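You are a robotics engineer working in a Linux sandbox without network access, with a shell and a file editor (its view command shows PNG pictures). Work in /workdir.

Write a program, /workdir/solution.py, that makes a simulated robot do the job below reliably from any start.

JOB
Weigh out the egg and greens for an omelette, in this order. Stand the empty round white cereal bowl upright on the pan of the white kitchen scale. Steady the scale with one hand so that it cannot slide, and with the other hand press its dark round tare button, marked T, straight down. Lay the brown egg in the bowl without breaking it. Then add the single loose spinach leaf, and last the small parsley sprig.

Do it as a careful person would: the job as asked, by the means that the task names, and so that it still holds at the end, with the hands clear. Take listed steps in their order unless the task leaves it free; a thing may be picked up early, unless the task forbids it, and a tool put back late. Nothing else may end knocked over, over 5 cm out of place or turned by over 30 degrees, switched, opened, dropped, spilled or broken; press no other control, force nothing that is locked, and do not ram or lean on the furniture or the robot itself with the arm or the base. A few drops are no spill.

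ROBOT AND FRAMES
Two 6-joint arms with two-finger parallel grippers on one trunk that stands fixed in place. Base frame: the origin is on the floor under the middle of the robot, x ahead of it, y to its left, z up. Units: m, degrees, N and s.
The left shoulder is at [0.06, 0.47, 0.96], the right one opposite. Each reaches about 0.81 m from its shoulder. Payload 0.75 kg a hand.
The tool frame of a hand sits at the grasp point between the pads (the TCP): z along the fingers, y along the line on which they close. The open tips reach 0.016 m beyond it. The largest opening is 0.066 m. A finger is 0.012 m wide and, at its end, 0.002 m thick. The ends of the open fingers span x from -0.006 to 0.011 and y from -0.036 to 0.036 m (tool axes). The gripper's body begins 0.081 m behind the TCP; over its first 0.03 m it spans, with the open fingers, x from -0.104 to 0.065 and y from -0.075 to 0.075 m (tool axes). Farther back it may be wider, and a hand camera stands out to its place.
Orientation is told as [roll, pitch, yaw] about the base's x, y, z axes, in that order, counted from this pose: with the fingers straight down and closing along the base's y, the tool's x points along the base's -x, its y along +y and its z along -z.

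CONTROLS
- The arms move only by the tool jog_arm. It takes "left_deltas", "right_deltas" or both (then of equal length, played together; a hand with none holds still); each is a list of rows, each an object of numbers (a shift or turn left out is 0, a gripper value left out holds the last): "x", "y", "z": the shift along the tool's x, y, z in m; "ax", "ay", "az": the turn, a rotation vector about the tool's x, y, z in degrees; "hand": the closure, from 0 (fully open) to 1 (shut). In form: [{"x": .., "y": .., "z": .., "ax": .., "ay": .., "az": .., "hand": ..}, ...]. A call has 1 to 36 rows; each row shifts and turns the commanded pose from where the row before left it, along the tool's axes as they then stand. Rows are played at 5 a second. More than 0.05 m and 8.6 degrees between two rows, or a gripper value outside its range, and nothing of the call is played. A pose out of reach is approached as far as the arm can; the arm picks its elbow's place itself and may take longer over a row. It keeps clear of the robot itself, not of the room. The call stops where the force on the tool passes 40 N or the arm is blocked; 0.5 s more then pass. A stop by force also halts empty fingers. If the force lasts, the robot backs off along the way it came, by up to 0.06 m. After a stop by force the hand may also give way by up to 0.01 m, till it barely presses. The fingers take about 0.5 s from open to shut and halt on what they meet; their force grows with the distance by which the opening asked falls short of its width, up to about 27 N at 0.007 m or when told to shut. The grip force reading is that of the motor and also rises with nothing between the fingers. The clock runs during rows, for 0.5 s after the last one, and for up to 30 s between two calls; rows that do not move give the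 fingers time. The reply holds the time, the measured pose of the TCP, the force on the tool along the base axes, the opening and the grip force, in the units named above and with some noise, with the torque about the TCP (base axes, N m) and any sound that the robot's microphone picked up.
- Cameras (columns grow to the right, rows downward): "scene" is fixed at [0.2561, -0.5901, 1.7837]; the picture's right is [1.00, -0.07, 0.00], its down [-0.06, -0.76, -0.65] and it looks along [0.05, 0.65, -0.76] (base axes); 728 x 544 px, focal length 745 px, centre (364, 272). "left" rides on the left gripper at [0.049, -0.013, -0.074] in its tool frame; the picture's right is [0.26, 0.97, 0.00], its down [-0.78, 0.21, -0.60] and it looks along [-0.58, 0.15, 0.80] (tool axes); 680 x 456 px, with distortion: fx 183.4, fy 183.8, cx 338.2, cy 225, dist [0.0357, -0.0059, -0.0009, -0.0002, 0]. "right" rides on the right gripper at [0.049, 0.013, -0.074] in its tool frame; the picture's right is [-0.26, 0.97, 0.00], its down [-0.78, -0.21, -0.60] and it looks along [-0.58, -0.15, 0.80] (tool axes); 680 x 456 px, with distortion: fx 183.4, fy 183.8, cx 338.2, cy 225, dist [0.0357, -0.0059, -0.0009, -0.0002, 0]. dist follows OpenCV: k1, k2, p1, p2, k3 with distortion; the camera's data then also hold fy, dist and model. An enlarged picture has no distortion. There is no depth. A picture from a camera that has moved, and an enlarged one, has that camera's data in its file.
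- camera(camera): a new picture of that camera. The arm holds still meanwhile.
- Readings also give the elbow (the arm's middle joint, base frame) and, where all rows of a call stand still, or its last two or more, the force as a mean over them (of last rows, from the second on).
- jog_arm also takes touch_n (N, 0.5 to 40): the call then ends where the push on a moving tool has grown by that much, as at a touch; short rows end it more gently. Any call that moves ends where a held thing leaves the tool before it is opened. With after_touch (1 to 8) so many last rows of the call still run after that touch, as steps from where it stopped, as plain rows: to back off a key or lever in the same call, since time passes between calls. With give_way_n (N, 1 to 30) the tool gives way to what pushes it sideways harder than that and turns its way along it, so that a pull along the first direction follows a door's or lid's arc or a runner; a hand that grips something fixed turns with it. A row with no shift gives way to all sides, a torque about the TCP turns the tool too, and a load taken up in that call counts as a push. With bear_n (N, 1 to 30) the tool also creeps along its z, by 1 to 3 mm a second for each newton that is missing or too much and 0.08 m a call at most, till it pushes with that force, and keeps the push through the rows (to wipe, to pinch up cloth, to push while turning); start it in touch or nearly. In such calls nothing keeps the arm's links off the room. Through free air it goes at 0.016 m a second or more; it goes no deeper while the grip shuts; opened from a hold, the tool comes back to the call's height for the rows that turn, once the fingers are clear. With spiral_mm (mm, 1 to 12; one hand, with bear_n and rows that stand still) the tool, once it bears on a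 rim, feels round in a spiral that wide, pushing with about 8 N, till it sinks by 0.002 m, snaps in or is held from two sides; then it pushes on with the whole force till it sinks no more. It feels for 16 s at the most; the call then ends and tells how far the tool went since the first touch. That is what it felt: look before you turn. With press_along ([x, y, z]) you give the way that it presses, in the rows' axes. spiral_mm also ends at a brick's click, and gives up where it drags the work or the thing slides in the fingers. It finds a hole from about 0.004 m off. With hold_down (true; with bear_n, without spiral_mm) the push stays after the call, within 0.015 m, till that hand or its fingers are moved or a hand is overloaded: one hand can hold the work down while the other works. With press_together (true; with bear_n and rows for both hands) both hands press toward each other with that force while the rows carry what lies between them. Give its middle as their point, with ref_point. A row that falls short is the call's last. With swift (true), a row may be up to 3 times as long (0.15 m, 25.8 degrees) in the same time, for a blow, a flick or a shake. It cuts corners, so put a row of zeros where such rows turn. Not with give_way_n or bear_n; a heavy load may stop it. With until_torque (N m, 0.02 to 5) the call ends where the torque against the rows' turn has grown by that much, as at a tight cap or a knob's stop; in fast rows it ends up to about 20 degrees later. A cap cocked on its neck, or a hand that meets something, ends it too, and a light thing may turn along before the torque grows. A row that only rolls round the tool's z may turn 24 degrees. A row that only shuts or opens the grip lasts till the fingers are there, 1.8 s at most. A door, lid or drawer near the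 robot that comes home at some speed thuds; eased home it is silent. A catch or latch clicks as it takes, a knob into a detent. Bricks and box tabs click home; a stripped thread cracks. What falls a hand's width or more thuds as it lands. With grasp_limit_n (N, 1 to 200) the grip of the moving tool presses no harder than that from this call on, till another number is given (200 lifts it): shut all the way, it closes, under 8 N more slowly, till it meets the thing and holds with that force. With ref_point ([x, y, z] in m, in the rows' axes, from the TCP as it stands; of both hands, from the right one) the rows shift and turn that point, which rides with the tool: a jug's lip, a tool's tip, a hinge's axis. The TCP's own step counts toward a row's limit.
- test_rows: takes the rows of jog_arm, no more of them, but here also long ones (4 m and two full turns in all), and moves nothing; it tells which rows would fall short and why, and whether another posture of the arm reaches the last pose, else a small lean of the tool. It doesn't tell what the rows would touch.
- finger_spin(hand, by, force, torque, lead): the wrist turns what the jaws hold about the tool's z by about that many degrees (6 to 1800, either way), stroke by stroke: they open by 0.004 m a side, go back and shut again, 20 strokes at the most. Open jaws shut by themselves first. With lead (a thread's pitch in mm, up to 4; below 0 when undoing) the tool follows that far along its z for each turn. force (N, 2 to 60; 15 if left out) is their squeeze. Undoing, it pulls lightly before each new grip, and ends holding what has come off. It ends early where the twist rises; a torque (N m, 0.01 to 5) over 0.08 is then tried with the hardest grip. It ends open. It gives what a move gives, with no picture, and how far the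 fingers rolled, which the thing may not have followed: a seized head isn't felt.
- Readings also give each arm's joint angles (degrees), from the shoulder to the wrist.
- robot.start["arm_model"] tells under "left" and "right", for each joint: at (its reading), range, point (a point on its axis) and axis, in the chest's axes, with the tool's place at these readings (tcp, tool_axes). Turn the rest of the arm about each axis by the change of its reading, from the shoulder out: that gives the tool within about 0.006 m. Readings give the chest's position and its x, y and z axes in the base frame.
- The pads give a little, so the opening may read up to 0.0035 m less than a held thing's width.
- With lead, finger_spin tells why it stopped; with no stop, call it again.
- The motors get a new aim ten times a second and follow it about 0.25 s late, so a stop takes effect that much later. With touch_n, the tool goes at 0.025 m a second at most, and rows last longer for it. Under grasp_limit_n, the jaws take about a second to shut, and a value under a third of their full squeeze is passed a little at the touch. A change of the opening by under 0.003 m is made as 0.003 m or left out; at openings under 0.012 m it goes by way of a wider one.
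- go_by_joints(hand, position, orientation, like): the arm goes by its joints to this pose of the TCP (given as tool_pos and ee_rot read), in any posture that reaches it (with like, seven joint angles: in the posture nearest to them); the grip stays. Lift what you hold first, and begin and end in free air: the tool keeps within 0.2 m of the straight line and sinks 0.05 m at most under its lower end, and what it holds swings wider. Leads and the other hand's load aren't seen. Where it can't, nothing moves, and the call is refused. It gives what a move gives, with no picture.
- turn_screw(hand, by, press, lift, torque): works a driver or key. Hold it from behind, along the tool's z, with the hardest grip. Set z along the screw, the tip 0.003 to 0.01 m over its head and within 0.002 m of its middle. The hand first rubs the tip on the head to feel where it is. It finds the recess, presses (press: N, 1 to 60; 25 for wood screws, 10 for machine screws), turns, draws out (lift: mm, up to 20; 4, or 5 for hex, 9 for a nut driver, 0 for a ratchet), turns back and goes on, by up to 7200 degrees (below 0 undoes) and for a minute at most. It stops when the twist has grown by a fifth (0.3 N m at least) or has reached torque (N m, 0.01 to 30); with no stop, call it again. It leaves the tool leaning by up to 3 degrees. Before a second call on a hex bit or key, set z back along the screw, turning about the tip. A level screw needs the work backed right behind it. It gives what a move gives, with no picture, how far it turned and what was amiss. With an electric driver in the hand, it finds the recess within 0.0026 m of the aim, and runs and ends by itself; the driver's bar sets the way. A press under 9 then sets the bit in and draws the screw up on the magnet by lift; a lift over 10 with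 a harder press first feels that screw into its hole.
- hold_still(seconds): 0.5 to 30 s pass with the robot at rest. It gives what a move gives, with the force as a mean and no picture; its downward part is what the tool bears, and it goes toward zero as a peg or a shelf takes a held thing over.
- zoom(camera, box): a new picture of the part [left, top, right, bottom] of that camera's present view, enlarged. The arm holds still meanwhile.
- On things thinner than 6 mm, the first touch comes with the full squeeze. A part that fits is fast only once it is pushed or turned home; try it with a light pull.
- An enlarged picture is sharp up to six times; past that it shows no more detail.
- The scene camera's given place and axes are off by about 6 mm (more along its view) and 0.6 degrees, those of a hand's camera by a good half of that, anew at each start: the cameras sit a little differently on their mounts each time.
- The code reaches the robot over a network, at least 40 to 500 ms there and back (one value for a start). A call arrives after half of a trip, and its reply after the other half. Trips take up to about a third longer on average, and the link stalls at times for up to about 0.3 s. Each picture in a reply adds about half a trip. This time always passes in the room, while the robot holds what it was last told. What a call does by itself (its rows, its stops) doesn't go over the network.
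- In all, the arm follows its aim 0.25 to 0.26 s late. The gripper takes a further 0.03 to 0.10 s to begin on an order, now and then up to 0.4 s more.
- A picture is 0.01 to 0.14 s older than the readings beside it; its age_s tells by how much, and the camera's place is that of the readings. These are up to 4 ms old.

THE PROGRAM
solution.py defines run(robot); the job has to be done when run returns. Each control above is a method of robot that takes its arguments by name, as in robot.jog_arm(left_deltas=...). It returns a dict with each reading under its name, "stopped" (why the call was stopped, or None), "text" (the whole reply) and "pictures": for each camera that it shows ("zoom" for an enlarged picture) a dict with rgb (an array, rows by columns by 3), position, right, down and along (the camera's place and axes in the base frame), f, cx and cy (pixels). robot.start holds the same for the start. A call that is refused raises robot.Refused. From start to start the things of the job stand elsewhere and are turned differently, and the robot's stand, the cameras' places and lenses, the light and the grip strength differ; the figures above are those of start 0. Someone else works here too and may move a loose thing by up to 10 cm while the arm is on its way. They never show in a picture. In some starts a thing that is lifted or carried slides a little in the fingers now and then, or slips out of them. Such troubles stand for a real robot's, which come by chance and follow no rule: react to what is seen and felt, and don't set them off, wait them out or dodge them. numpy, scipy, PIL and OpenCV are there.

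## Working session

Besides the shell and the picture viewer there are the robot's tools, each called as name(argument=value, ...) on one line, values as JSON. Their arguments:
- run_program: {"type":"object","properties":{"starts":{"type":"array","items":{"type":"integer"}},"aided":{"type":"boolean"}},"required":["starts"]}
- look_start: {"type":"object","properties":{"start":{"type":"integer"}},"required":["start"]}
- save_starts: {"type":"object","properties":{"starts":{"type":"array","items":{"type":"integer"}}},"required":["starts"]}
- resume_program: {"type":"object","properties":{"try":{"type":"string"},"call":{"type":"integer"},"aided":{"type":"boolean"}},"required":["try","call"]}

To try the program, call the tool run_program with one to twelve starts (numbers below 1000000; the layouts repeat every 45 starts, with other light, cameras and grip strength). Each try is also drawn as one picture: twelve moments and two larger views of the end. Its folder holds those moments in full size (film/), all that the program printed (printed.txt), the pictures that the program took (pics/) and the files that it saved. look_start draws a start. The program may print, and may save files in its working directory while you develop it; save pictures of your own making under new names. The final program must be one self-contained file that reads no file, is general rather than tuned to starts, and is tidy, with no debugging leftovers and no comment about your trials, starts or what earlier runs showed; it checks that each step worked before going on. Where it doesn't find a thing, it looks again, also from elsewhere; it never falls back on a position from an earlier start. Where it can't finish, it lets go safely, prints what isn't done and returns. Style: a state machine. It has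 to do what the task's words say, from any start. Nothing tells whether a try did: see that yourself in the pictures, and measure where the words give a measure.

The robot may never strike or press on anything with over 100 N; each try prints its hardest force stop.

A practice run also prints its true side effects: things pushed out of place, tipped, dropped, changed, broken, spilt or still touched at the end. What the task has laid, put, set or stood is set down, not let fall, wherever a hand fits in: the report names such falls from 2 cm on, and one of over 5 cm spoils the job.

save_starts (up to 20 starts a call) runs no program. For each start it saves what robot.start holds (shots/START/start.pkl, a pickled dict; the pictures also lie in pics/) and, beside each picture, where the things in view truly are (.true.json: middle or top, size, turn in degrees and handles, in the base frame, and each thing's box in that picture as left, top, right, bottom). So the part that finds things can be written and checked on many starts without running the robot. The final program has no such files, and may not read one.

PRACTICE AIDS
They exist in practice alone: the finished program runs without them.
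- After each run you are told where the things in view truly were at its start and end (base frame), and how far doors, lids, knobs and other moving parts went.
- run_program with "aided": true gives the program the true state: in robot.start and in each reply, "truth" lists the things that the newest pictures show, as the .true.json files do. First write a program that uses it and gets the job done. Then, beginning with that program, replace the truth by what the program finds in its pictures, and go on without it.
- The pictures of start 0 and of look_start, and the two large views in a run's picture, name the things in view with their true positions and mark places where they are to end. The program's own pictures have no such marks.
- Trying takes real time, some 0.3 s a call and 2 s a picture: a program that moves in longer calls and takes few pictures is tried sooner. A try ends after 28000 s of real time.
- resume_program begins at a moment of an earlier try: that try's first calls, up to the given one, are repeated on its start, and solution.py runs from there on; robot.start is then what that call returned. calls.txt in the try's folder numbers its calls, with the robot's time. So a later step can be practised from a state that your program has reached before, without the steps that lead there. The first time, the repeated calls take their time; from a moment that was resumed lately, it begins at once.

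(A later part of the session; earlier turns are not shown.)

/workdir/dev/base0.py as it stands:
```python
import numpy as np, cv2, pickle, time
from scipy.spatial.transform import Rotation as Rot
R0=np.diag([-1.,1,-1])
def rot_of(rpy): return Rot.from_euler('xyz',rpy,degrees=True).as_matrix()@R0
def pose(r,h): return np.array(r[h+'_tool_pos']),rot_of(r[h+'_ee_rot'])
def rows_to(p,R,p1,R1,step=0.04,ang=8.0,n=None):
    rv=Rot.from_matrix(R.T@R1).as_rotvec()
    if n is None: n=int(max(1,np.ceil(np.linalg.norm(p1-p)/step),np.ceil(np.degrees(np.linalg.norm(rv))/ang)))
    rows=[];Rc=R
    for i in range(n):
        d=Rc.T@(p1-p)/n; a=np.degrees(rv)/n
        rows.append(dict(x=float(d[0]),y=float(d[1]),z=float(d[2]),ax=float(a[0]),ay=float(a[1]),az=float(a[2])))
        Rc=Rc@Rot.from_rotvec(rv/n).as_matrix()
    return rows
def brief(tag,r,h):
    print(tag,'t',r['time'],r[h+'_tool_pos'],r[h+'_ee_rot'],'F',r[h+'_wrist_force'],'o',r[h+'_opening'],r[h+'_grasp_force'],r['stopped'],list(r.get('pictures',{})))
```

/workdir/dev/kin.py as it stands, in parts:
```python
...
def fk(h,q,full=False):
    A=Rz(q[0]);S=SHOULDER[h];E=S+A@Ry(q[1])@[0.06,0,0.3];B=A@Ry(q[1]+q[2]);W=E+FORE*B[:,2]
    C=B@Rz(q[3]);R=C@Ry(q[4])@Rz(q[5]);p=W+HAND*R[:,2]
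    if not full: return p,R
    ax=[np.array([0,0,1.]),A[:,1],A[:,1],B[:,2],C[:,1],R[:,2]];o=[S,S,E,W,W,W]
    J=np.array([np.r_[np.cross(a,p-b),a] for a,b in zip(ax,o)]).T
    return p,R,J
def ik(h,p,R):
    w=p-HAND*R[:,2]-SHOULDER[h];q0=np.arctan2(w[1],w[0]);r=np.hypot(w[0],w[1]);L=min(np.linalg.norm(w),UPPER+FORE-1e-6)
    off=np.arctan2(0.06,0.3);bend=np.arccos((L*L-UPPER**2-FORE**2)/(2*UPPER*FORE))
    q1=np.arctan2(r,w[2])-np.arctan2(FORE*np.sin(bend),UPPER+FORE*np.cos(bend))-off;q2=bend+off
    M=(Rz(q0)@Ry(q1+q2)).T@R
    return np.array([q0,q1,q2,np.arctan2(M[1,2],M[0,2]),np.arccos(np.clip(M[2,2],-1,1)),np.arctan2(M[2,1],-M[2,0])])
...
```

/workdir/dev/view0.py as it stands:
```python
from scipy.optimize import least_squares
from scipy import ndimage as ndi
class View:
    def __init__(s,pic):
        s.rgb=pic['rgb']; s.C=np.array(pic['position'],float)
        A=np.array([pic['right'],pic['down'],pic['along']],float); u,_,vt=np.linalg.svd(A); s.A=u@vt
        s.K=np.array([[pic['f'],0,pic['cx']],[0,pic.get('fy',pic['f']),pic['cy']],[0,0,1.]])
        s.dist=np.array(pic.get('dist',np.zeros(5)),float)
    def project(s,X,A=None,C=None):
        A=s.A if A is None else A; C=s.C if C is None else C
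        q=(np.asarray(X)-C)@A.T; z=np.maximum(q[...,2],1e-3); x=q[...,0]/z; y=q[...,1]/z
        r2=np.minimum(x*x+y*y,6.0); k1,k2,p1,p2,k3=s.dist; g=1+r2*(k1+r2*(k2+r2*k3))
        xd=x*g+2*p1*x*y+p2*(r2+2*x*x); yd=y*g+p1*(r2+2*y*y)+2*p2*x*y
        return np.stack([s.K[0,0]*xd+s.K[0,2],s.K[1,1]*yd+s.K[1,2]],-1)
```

```bash
cd /workdir; cat > dev/t6.py <<'E'
exec(open('dev/base0.py').read()); exec(open('dev/kin.py').read()); exec(open('dev/view0.py').read())
np.set_printoptions(suppress=True,linewidth=200,precision=1)
F=pickle.load(open('dev/fits.pkl','rb'))
for s in (2,14,48):
  for h in('left','right'):
    D=[f for f in F if f[0]==s and f[1]==h and f[4]>7.4]
    def res(t):
        o=[]
        for _,_,r,x,sc,no in D:
            p,R=pose(r,h);q=ik(h,p,R);_,_,J=fk(h,q,True)
            p2,R2=fk(h,q+t[:6]);p2=p2+R2@t[6:9];R2=R2@Rot.from_rotvec(t[9:12]).as_matrix()
            e=np.r_[(p2-p-x[3:])*1000,np.degrees(Rot.from_matrix(R2@R.T).as_rotvec()-x[:3])*4]
            o.append(e)
        return np.r_[np.ravel(o),t[:6]/0.1,t[6:9]/0.003,t[9:12]/0.005]
    z=least_squares(res,np.zeros(12),x_scale=0.01);e=res(z.x)[:-12].reshape(-1,6)
    print(s,h,len(D),'dq',np.degrees(z.x[:6]),'mount',z.x[6:9]*1000,np.degrees(z.x[9:]),'rms',np.sqrt((e**2).mean(0))/[1,1,1,4,4,4])
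C=np.array([pickle.load(open(f'shots/{s}/start.pkl','rb'))['pictures']['scene']['position'] for s in range(60)])
np.set_printoptions(precision=2)
print(C[np.argsort(C[:,0])][:14].T); print(C.min(0),C.max(0))
for s in range(8):
    d=pickle.load(open(f'shots/{s}/start.pkl','rb'))
    for h in('left','right'):
        v=View(d['pictures'][h]);p,R=pose(d,h); print(s,h,R.T@(v.C-p)*1000,R.T@v.A[2],v.K[0,0],v.rgb.shape,end=' ')
    print(d['pictures']['scene']['f'])
E
python3 dev/t6.py
```

```text
2 left 10 dq [ 1.4 -2.8  4.3 -4.5 -3.   5.4] mount [-6.4 -1.3  1.9] [0. 0. 0.] rms [1.  1.5 0.8 0.2 0.2 0.1]
2 right 11 dq [ 1.4 -3.2  4.6 -0.5 -5.8  0.6] mount [-0.1 -0.4  8.2] [ 0.2 -0.2  0. ] rms [0.8 1.8 1.8 0.3 0.2 0.1]
14 left 8 dq [-0.  -3.   4.9 -2.  -5.   4.5] mount [ 4.8 -0.4 -5.2] [-0.1 -0.4  0. ] rms [1.5 2.1 1.3 0.4 0.3 0.1]
14 right 8 dq [-0.4 -2.3  3.7  1.8 -2.5 -0.1] mount [-2.3  1.7  2.1] [-0.  0. -0.] rms [0.8 1.6 1.2 0.4 0.3 0.1]
48 left 10 dq [ 0.2  1.6 -1.5  2.3  2.9  1.9] mount [-7.9  0.5  2.9] [-0.4  0.5  0. ] rms [1.7 0.7 1.8 0.2 0.4 0.2]
48 right 8 dq [-1.5 -3.6  5.2  4.5 -4.  -0.5] mount [ 1.1 -2.2 -1. ] [-0.  0. -0.] rms [2.  1.7 0.9 0.3 0.2 0.1]
[[-0.01  0.26  0.38  0.4   0.45  0.53  0.54  0.58  0.61  0.62  0.64  0.64  0.64  0.65]
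 [-0.68 -0.59  0.65  0.69  0.42  0.45  0.5   0.38  0.92 -0.59 -0.69 -0.68 -0.31 -0.43]
 [ 1.62  1.78  1.64  1.63  1.78  1.69  1.77  1.69  1.91  1.47  1.51  1.58  1.7   1.71]]
[-0.01 -0.72  1.46] [1.37 0.92 1.95]
0 left [ 48.81 -12.51 -73.63] [-0.58  0.15  0.8 ] 183.4 (456, 680, 3) 0 right [ 48.17  13.2  -74.19] [-0.58 -0.15  0.8 ] 183.4 (456, 680, 3) 744.7
1 left [ 48.79 -13.1  -73.23] [-0.58  0.15  0.8 ] 183.4 (456, 680, 3) 1 right [ 48.16  13.24 -74.07] [-0.58 -0.15  0.8 ] 183.4 (456, 680, 3) 747.3
2 left [ 48.89 -12.97 -73.65] [-0.58  0.15  0.8 ] 183.4 (456, 680, 3) 2 right [ 48.14  13.29 -73.89] [-0.58 -0.15  0.8 ] 183.4 (456, 680, 3) 619.5
3 left [ 48.46 -12.64 -73.56] [-0.58  0.15  0.8 ] 183.4 (456, 680, 3) 3 right [ 48.5   12.35 -74.08] [-0.58 -0.15  0.8 ] 183.4 (456, 680, 3) 618.9
4 left [ 48.69 -13.25 -73.08] [-0.58  0.15  0.8 ] 183.4 (456, 680, 3) 4 right [ 48.29  13.28 -74.13] [-0.58 -0.15  0.8 ] 183.4 (456, 680, 3) 635.4
5 left [ 48.56 -13.32 -73.39] [-0.58  0.15  0.8 ] 183.4 (456, 680, 3) 5 right [ 48.57  13.27 -74.34] [-0.58 -0.15  0.8 ] 183.4 (456, 680, 3) 661.7
6 left [ 49.24 -13.37 -73.3 ] [-0.58  0.15  0.8 ] 183.4 (456, 680, 3) 6 right [ 48.54  13.36 -74.22] [-0.58 -0.15  0.8 ] 183.4 (456, 680, 3) 699.1
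7 left [ 48.39 -12.86 -73.66] [-0.58  0.15  0.8 ] 183.4 (456, 680, 3) 7 right [ 48.39  13.23 -74.22] [-0.58 -0.15  0.8 ] 183.4 (456, 680, 3) 747.3
```

```bash
cd /workdir; cat dev/base0.py dev/kin.py dev/view0.py > solution.py; cat >> solution.py <<'E'
def run(robot):
    r=robot.start
    T={t['name']:t for t in r['truth']}
    cmd={h:pose(r,h) for h in('left','right')}
    log=[]
    sv=View(r['pictures']['scene'])
    def go(h,p,R,hold=1,hand=None,**kw):
        rows=rows_to(*cmd[h],p,R,step=0.035)+[{}]*hold
        if hand is not None: rows[0]['hand']=hand
        r=robot.jog_arm(**{h+'_deltas':rows},**kw); cmd[h]=(p,R); return r
    def zoom(tag,X,w,r=None,v=sv,cam='scene'):
        u=v.project(np.array(X));k=v.K[0,0]*w/np.linalg.norm(X-v.C)
        pic=robot.zoom(camera=cam,box=[float(u[0]-k),float(u[1]-k*.75),float(u[0]+k),float(u[1]+k*.75)])['pictures']['zoom']
        log.append((tag,pic,None if r is None else {k:v for k,v in r.items() if k not in('pictures','truth')}))
    zoom('bowl',T['cereal bowl']['centre'],0.11)
    zoom('leaf',T['spinach leaf']['centre'],0.06)
    zoom('parsley',T['parsley sprig']['centre'],0.08)
    zoom('egg',T['egg']['centre'],0.06)
    h='right';p=np.array([0.40,-0.12,1.02])
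    d=p-sv.C;az=np.degrees(np.arctan2(-d[1],-d[0]));el=np.degrees(np.arcsin(-d[2]/np.linalg.norm(d)))
    for tag,spin,hand in(('front',0,0),('frontshut',0,1),('side',90,1)):
        R=Rot.from_euler('ZYZ',[az,el,spin],degrees=True).as_matrix()@R0
        p=np.array([0.33,-0.15,1.0])
        R=Rot.from_euler('ZYZ',[az,-el,spin],degrees=True).as_matrix()@R0
        r=go(h,p,R,3,hand); zoom(tag,p-0.07*R[:,2],0.17,r)
    pickle.dump((T,log),open('log.pkl','wb'))
E
```

```text
(no output)
```

run_program(starts=[27], aided=true)

```text
start 27: the program ran to its end; ended at 12 s after 10 calls; force stops 0; side effects: none; picture: runs/007_start27/film.png
truly, at the start (base frame, m): cereal bowl middle [0.48, 0.25, 0.934], turned -90.0 degrees; kitchen scale pan top [0.518, 0.04, 0.918], turned -90.0 degrees; kitchen scale middle [0.5, 0.04, 0.909], turned -90.0 degrees; kitchen scale tare button middle [0.414, -0.015, 0.919], slid to -0.0 (shut 0.0, open 0.002); egg middle [0.404, -0.185, 0.919], turned -12.0 degrees; spinach leaf middle [0.342, -0.109, 0.904], turned 123.0 degrees; parsley sprig middle [0.311, 0.238, 0.921], turned 73.0 degrees; top right island drawer middle [0.527, 0.07, 0.779], slid to 0.0 (shut 0.0, open 0.475)
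truly, at the end (base frame, m): cereal bowl middle [0.48, 0.25, 0.934], turned -90.0 degrees; kitchen scale pan top [0.518, 0.04, 0.918], turned -90.0 degrees; kitchen scale middle [0.5, 0.04, 0.909], turned -90.0 degrees; kitchen scale tare button middle [0.414, -0.015, 0.919], slid to -0.0 (shut 0.0, open 0.002); egg middle [0.404, -0.185, 0.919], turned -12.0 degrees; spinach leaf middle [0.342, -0.109, 0.904], turned 123.0 degrees; parsley sprig middle [0.311, 0.238, 0.921], turned 73.0 degrees; top right island drawer middle [0.527, 0.07, 0.779], slid to 0.0 (shut 0.0, open 0.475)
truly, parts that move: kitchen scale tare button slides from 0 (shut) to 2 (open) mm: -0 at the start, -0 to -0 on the way, -0 at the end; top right island drawer slides from 0 (shut) to 475 (open) mm: 0 at the start, 0 to 0 on the way, 0 at the end
```

```bash
cd /workdir; cat > dev/t7.py <<'E'
exec(open('dev/base0.py').read()); exec(open('dev/kin.py').read()); exec(open('dev/view0.py').read())
T,log=pickle.load(open('runs/007_start27/log.pkl','rb'))
a=[cv2.resize(l[1]['rgb'][:,:,::-1],(480,360),interpolation=cv2.INTER_AREA) for l in log[:4]]
b=[]
for tag,pic,r in log[4:]:
    v=View(pic);p,R=pose(r,'right');res=0.0004
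    u=np.arange(-320,320)*res;z=np.arange(-560,80)*res;U,Z=np.meshgrid(u,z)
    ax=R[:,0] if tag=='side' else R[:,1]
    uv=v.project(p+U[...,None]*ax+Z[...,None]*R[:,2]).astype('f4')
    im=cv2.remap((255*(pic['rgb'][:,:,::-1]/255)**0.5).astype('u1'),uv[...,0],uv[...,1],cv2.INTER_LINEAR)
    for k in range(20,640,50): im[:,k]=im[:,k]//2+np.array([0,60,60],'u1')*(1+(k==320))
    for k in range(10,640,50): im[k]=im[k]//2+np.array([0,60,60],'u1')*(1+(k==560))
    b.append(im)
cv2.imwrite('pics/t.png',np.vstack([np.hstack(a),np.hstack(b)]))
E
python3 dev/t7.py
```

```text
(no output)
```

View /workdir/pics/t.png

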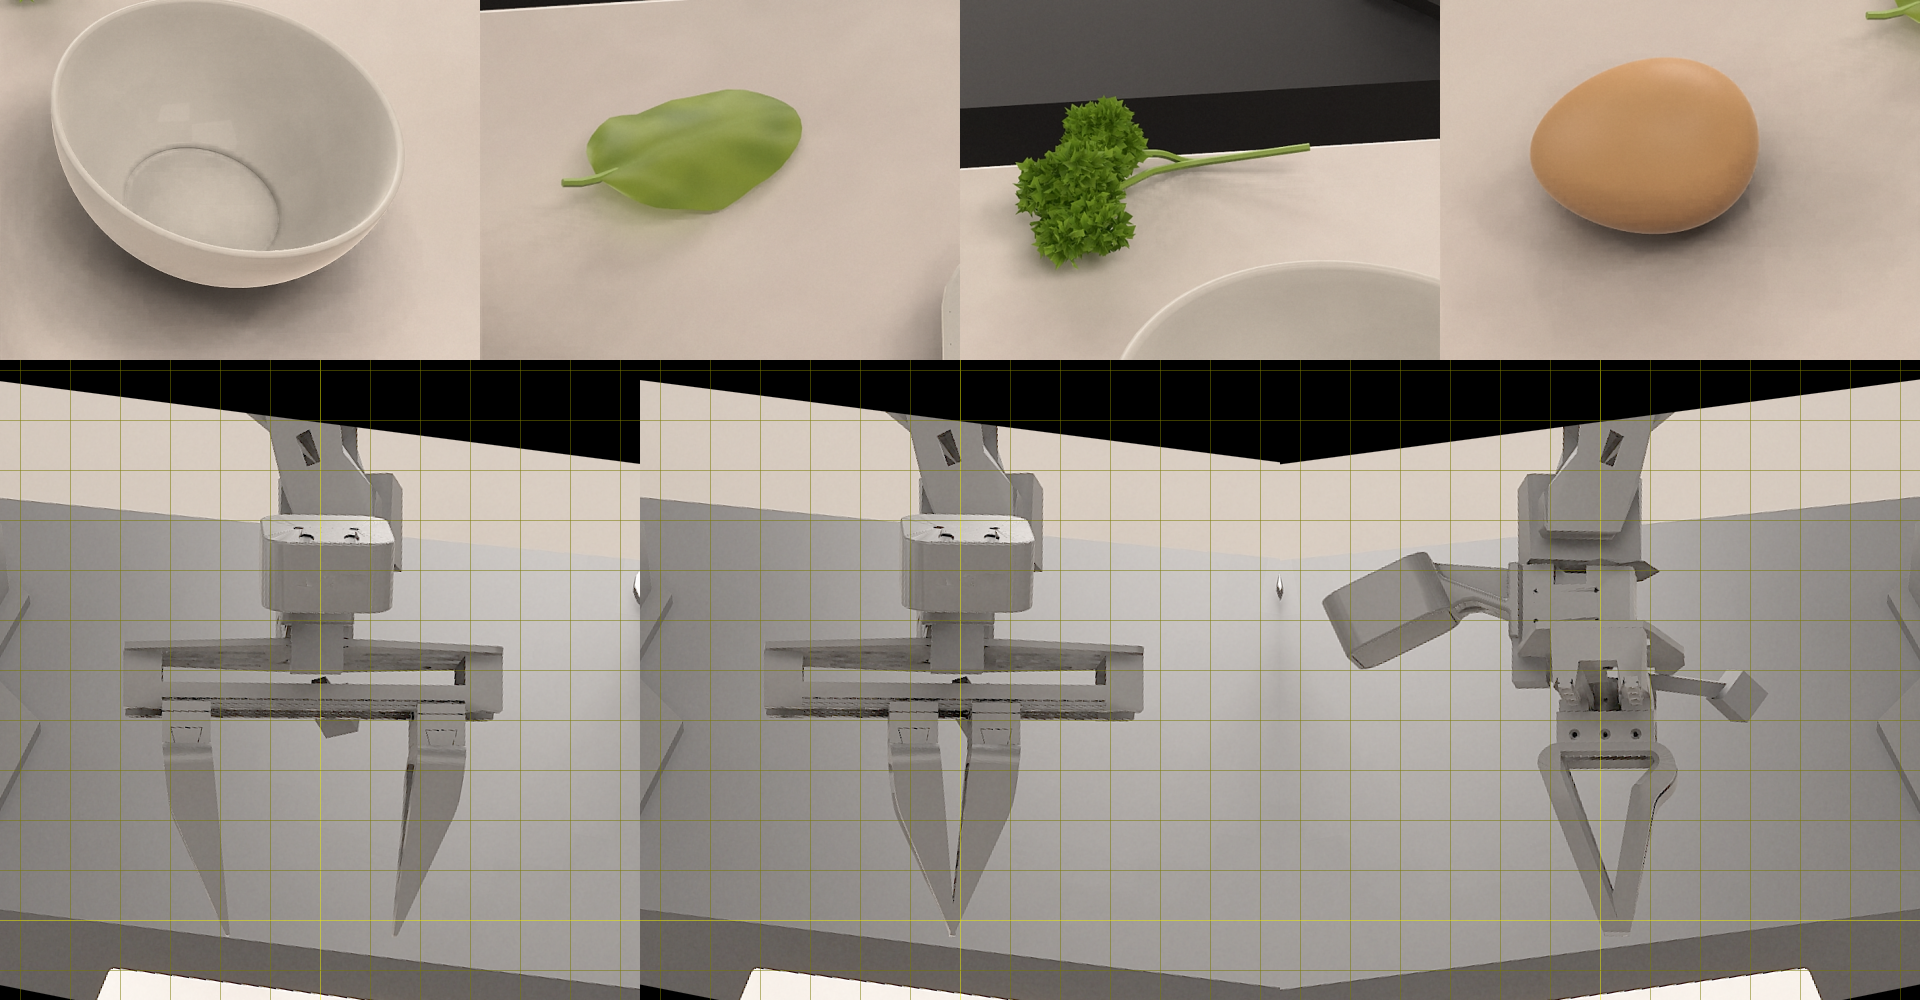

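save_starts(starts=[60,61,62,63,64,65,66,67,68,69,70,71,72,73,74,75,76,77,78,79])

```text
shots/60: start.pkl, pics/000_scene.true.json, pics/000_right.true.json, pics/000_left.true.json
shots/61: start.pkl, pics/000_scene.true.json, pics/000_right.true.json, pics/000_left.true.json
shots/62: start.pkl, pics/000_scene.true.json, pics/000_right.true.json, pics/000_left.true.json
shots/63: start.pkl, pics/000_scene.true.json, pics/000_right.true.json, pics/000_left.true.json
shots/64: start.pkl, pics/000_scene.true.json, pics/000_right.true.json, pics/000_left.true.json
shots/65: start.pkl, pics/000_scene.true.json, pics/000_right.true.json, pics/000_left.true.json
shots/66: start.pkl, pics/000_scene.true.json, pics/000_right.true.json, pics/000_left.true.json
shots/67: start.pkl, pics/000_scene.true.json, pics/000_right.true.json, pics/000_left.true.json
shots/68: start.pkl, pics/000_scene.true.json, pics/000_right.true.json, pics/000_left.true.json
shots/69: start.pkl, pics/000_scene.true.json, pics/000_right.true.json, pics/000_left.true.json
shots/70: start.pkl, pics/000_scene.true.json, pics/000_right.true.json, pics/000_left.true.json
shots/71: start.pkl, pics/000_scene.true.json, pics/000_right.true.json, pics/000_left.true.json
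shots/72: start.pkl, pics/000_scene.true.json, pics/000_right.true.json, pics/000_left.true.json
shots/73: start.pkl, pics/000_scene.true.json, pics/000_right.true.json, pics/000_left.true.json
shots/74: start.pkl, pics/000_scene.true.json, pics/000_right.true.json, pics/000_left.true.json
shots/75: start.pkl, pics/000_scene.true.json, pics/000_right.true.json, pics/000_left.true.json
shots/76: start.pkl, pics/000_scene.true.json, pics/000_right.true.json, pics/000_left.true.json
shots/77: start.pkl, pics/000_scene.true.json, pics/000_right.true.json, pics/000_left.true.json
shots/78: start.pkl, pics/000_scene.true.json, pics/000_right.true.json, pics/000_left.true.json
shots/79: start.pkl, pics/000_scene.true.json, pics/000_right.true.json, pics/000_left.true.json
```

save_starts(starts=[80,81,82,83,84,85,86,87,88,89,90,91,92,93,94,95,96,97,98,99])

```text
shots/80: start.pkl, pics/000_scene.true.json, pics/000_right.true.json, pics/000_left.true.json
shots/81: start.pkl, pics/000_scene.true.json, pics/000_right.true.json, pics/000_left.true.json
shots/82: start.pkl, pics/000_scene.true.json, pics/000_right.true.json, pics/000_left.true.json
shots/83: start.pkl, pics/000_scene.true.json, pics/000_right.true.json, pics/000_left.true.json
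shots/84: start.pkl, pics/000_scene.true.json, pics/000_right.true.json, pics/000_left.true.json
shots/85: start.pkl, pics/000_scene.true.json, pics/000_right.true.json, pics/000_left.true.json
shots/86: start.pkl, pics/000_scene.true.json, pics/000_right.true.json, pics/000_left.true.json
shots/87: start.pkl, pics/000_scene.true.json, pics/000_right.true.json, pics/000_left.true.json
shots/88: start.pkl, pics/000_scene.true.json, pics/000_right.true.json, pics/000_left.true.json
shots/89: start.pkl, pics/000_scene.true.json, pics/000_right.true.json, pics/000_left.true.json
shots/90: start.pkl, pics/000_scene.true.json, pics/000_right.true.json, pics/000_left.true.json
shots/91: start.pkl, pics/000_scene.true.json, pics/000_right.true.json, pics/000_left.true.json
shots/92: start.pkl, pics/000_scene.true.json, pics/000_right.true.json, pics/000_left.true.json
shots/93: start.pkl, pics/000_scene.true.json, pics/000_right.true.json, pics/000_left.true.json
shots/94: start.pkl, pics/000_scene.true.json, pics/000_right.true.json, pics/000_left.true.json
shots/95: start.pkl, pics/000_scene.true.json, pics/000_right.true.json, pics/000_left.true.json
shots/96: start.pkl, pics/000_scene.true.json, pics/000_right.true.json, pics/000_left.true.json
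shots/97: start.pkl, pics/000_scene.true.json, pics/000_right.true.json, pics/000_left.true.json
shots/98: start.pkl, pics/000_scene.true.json, pics/000_right.true.json, pics/000_left.true.json
shots/99: start.pkl, pics/000_scene.true.json, pics/000_right.true.json, pics/000_left.true.json
```

```bash
cd /workdir
cat > dev/t8.py <<'E'
exec(open('dev/base0.py').read()); exec(open('dev/kin.py').read()); exec(open('dev/view0.py').read())
import json
np.set_printoptions(suppress=True,linewidth=200,precision=2)
S={}
for s in range(100):
    d=pickle.load(open(f'shots/{s}/start.pkl','rb'))
    for c in('scene','left','right'):
        im=d['pictures'][c]['rgb'];hsv=cv2.cvtColor(im.astype('f4')/255,cv2.COLOR_RGB2HSV)
        for t in json.load(open(f'shots/{s}/pics/000_{c}.true.json'))['things']:
            if t['name'] in('egg','spinach leaf','parsley sprig'):
                l,tp,r,b=t['box'];g=12
                big=hsv[max(tp-g,0):b+g,max(l-g,0):r+g].reshape(-1,3);w=big[(big[:,1]<0.25)&(big[:,2]>0.4)]
                px=hsv[tp:b,l:r].reshape(-1,3);m=(px[:,1]>0.3)&(px[:,2]>0.12)
                if t['name']!='egg': m&=px[:,0]>50
                else: m&=px[:,2]>0.3
                if m.sum()<120 or len(w)<50: continue
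                W=np.percentile(w[:,2],75)
                S.setdefault(t['name'],[]).append(np.r_[np.median(px[m],0),np.median(px[m][:,2])/W,np.percentile(px[m][:,0],[5,95]),W,np.median(w[:,1]),np.median(w[:,0])])
for k,v in S.items(): print(k,len(v),'H S V Vrel H5 H95 W Sw Hw');print(np.percentile(v,[0,3,50,97,100],axis=0))
E
python3 dev/t8.py
```

```text
Traceback (most recent call last):
  File "/workdir/dev/t8.py", line 11, in <module>
    l,tp,r,b=t['box'];g=12
             ~^^^^^^^
KeyError: 'box'
```

```bash
cd /workdir; sed -i "s/if t\['name'\] in('egg','spinach leaf','parsley sprig'):/if 'box' in t and t['name'] in('egg','spinach leaf','parsley sprig'):/" dev/t8.py; python3 dev/t8.py
cat > dev/t9.py <<'E'
exec(open('dev/base0.py').read()); exec(open('dev/kin.py').read()); exec(open('dev/view0.py').read())
import json
# bowl profile overlay in low-angle scene pictures
prof=np.array([[0.036,0],[0.044,0.008],[0.053,0.018],[0.061,0.029],[0.067,0.040],[0.0715,0.052],[0.075,0.066]])
ims=[]
T,log=pickle.load(open('runs/007_start27/log.pkl','rb'))
def one(pic,c):
    v=View(pic);a=np.linspace(0,2*np.pi,90,endpoint=False);ring=np.stack([np.cos(a),np.sin(a),0*a],1)
    g=cv2.GaussianBlur(v.rgb.mean(2).astype('f4'),(0,0),0.8);best=None
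    for dx in np.arange(-.025,.025,.0007):
        for dy in np.arange(-.025,.025,.0007):
            cc=np.array([c[0]+dx,c[1]+dy,0.967])
            f=lambda r:ndi.map_coordinates(g,v.project(cc+r*ring)[:,::-1].T,order=1)
            sc=np.clip(2*f(0.073)-f(0.070)-f(0.076),-10,10).sum()
            if best is None or sc>best[0]: best=(sc,cc)
    cc=best[1];d=cc-v.C;d/=np.linalg.norm(d);e1=np.cross(d,[0,0,1]);e1/=np.linalg.norm(e1);e2=np.cross(d,e1)
    res=0.0003;U,V=np.meshgrid(np.arange(-300,300)*res,np.arange(-220,330)*res)
    uv=v.project(cc+U[...,None]*e1+V[...,None]*e2).astype('f4');im=cv2.remap(v.rgb[:,:,::-1].copy(),uv[...,0],uv[...,1],cv2.INTER_CUBIC)
    im=cv2.normalize(im,None,0,255,cv2.NORM_MINMAX)
    for r,z in list(prof)+[(0.034,0.005)]:
        X=np.array([cc[0],cc[1],0.9+z])+r*ring;D=X-v.C;X=v.C+D*(((cc-v.C)@d)/(D@d))[:,None]
        for x in X: cv2.circle(im,(int(round((x-cc)@e1/res+300)),int(round((x-cc)@e2/res+220))),1,(0,0,255) if r!=0.034 else (255,0,0),-1)
    return im
ims.append(one(log[0][1],T['cereal bowl']['centre']))
for s in (17,21):
    d=pickle.load(open(f'shots/{s}/start.pkl','rb'));c=json.load(open(f'shots/{s}/pics/000_scene.true.json'))['things'][0]['centre']
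    ims.append(one(d['pictures']['scene'],c))
cv2.imwrite('pics/t.png',np.hstack(ims))
E
python3 dev/t9.py
```

```text
egg 224 H S V Vrel H5 H95 W Sw Hw
[[ 24.67   0.36   0.62   0.78  21.06  25.88   0.71   0.01  12.  ]
 [ 27.43   0.39   0.69   0.85  24.91  28.49   0.76   0.06  22.55]
 [ 30.     0.45   0.82   0.93  28.02  31.15   0.89   0.13  28.89]
 [ 32.81   0.49   0.95   1.    30.81  38.97   1.     0.2   42.11]
 [ 34.82   0.52   1.     1.03  31.76  67.04   1.     0.23 288.  ]]
spinach leaf 252 H S V Vrel H5 H95 W Sw Hw
[[ 60.75   0.36   0.49   0.57  52.29  62.65   0.72   0.     0.  ]
 [ 64.8    0.47   0.52   0.63  54.56  67.01   0.78   0.02  23.83]
 [ 69.06   0.57   0.63   0.69  64.81  71.62   0.91   0.12  31.82]
 [ 74.45   0.61   0.76   0.78  72.59  77.23   1.     0.19  60.  ]
 [ 79.53   0.62   0.86   0.86  77.05  83.13   1.     0.22 285.  ]]
parsley sprig 243 H S V Vrel H5 H95 W Sw Hw
[[ 71.82   0.59   0.26   0.33  52.8   74.72   0.75   0.    14.12]
 [ 74.06   0.67   0.3    0.35  57.44  77.06   0.79   0.02  25.47]
 [ 78.65   0.71   0.37   0.4   70.33  80.86   0.92   0.11  32.57]
 [ 83.21   0.75   0.44   0.46  80.27  85.49   1.     0.18  57.3 ]
 [ 86.     0.77   0.52   0.52  83.86  90.73   1.     0.22 260.  ]]
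```

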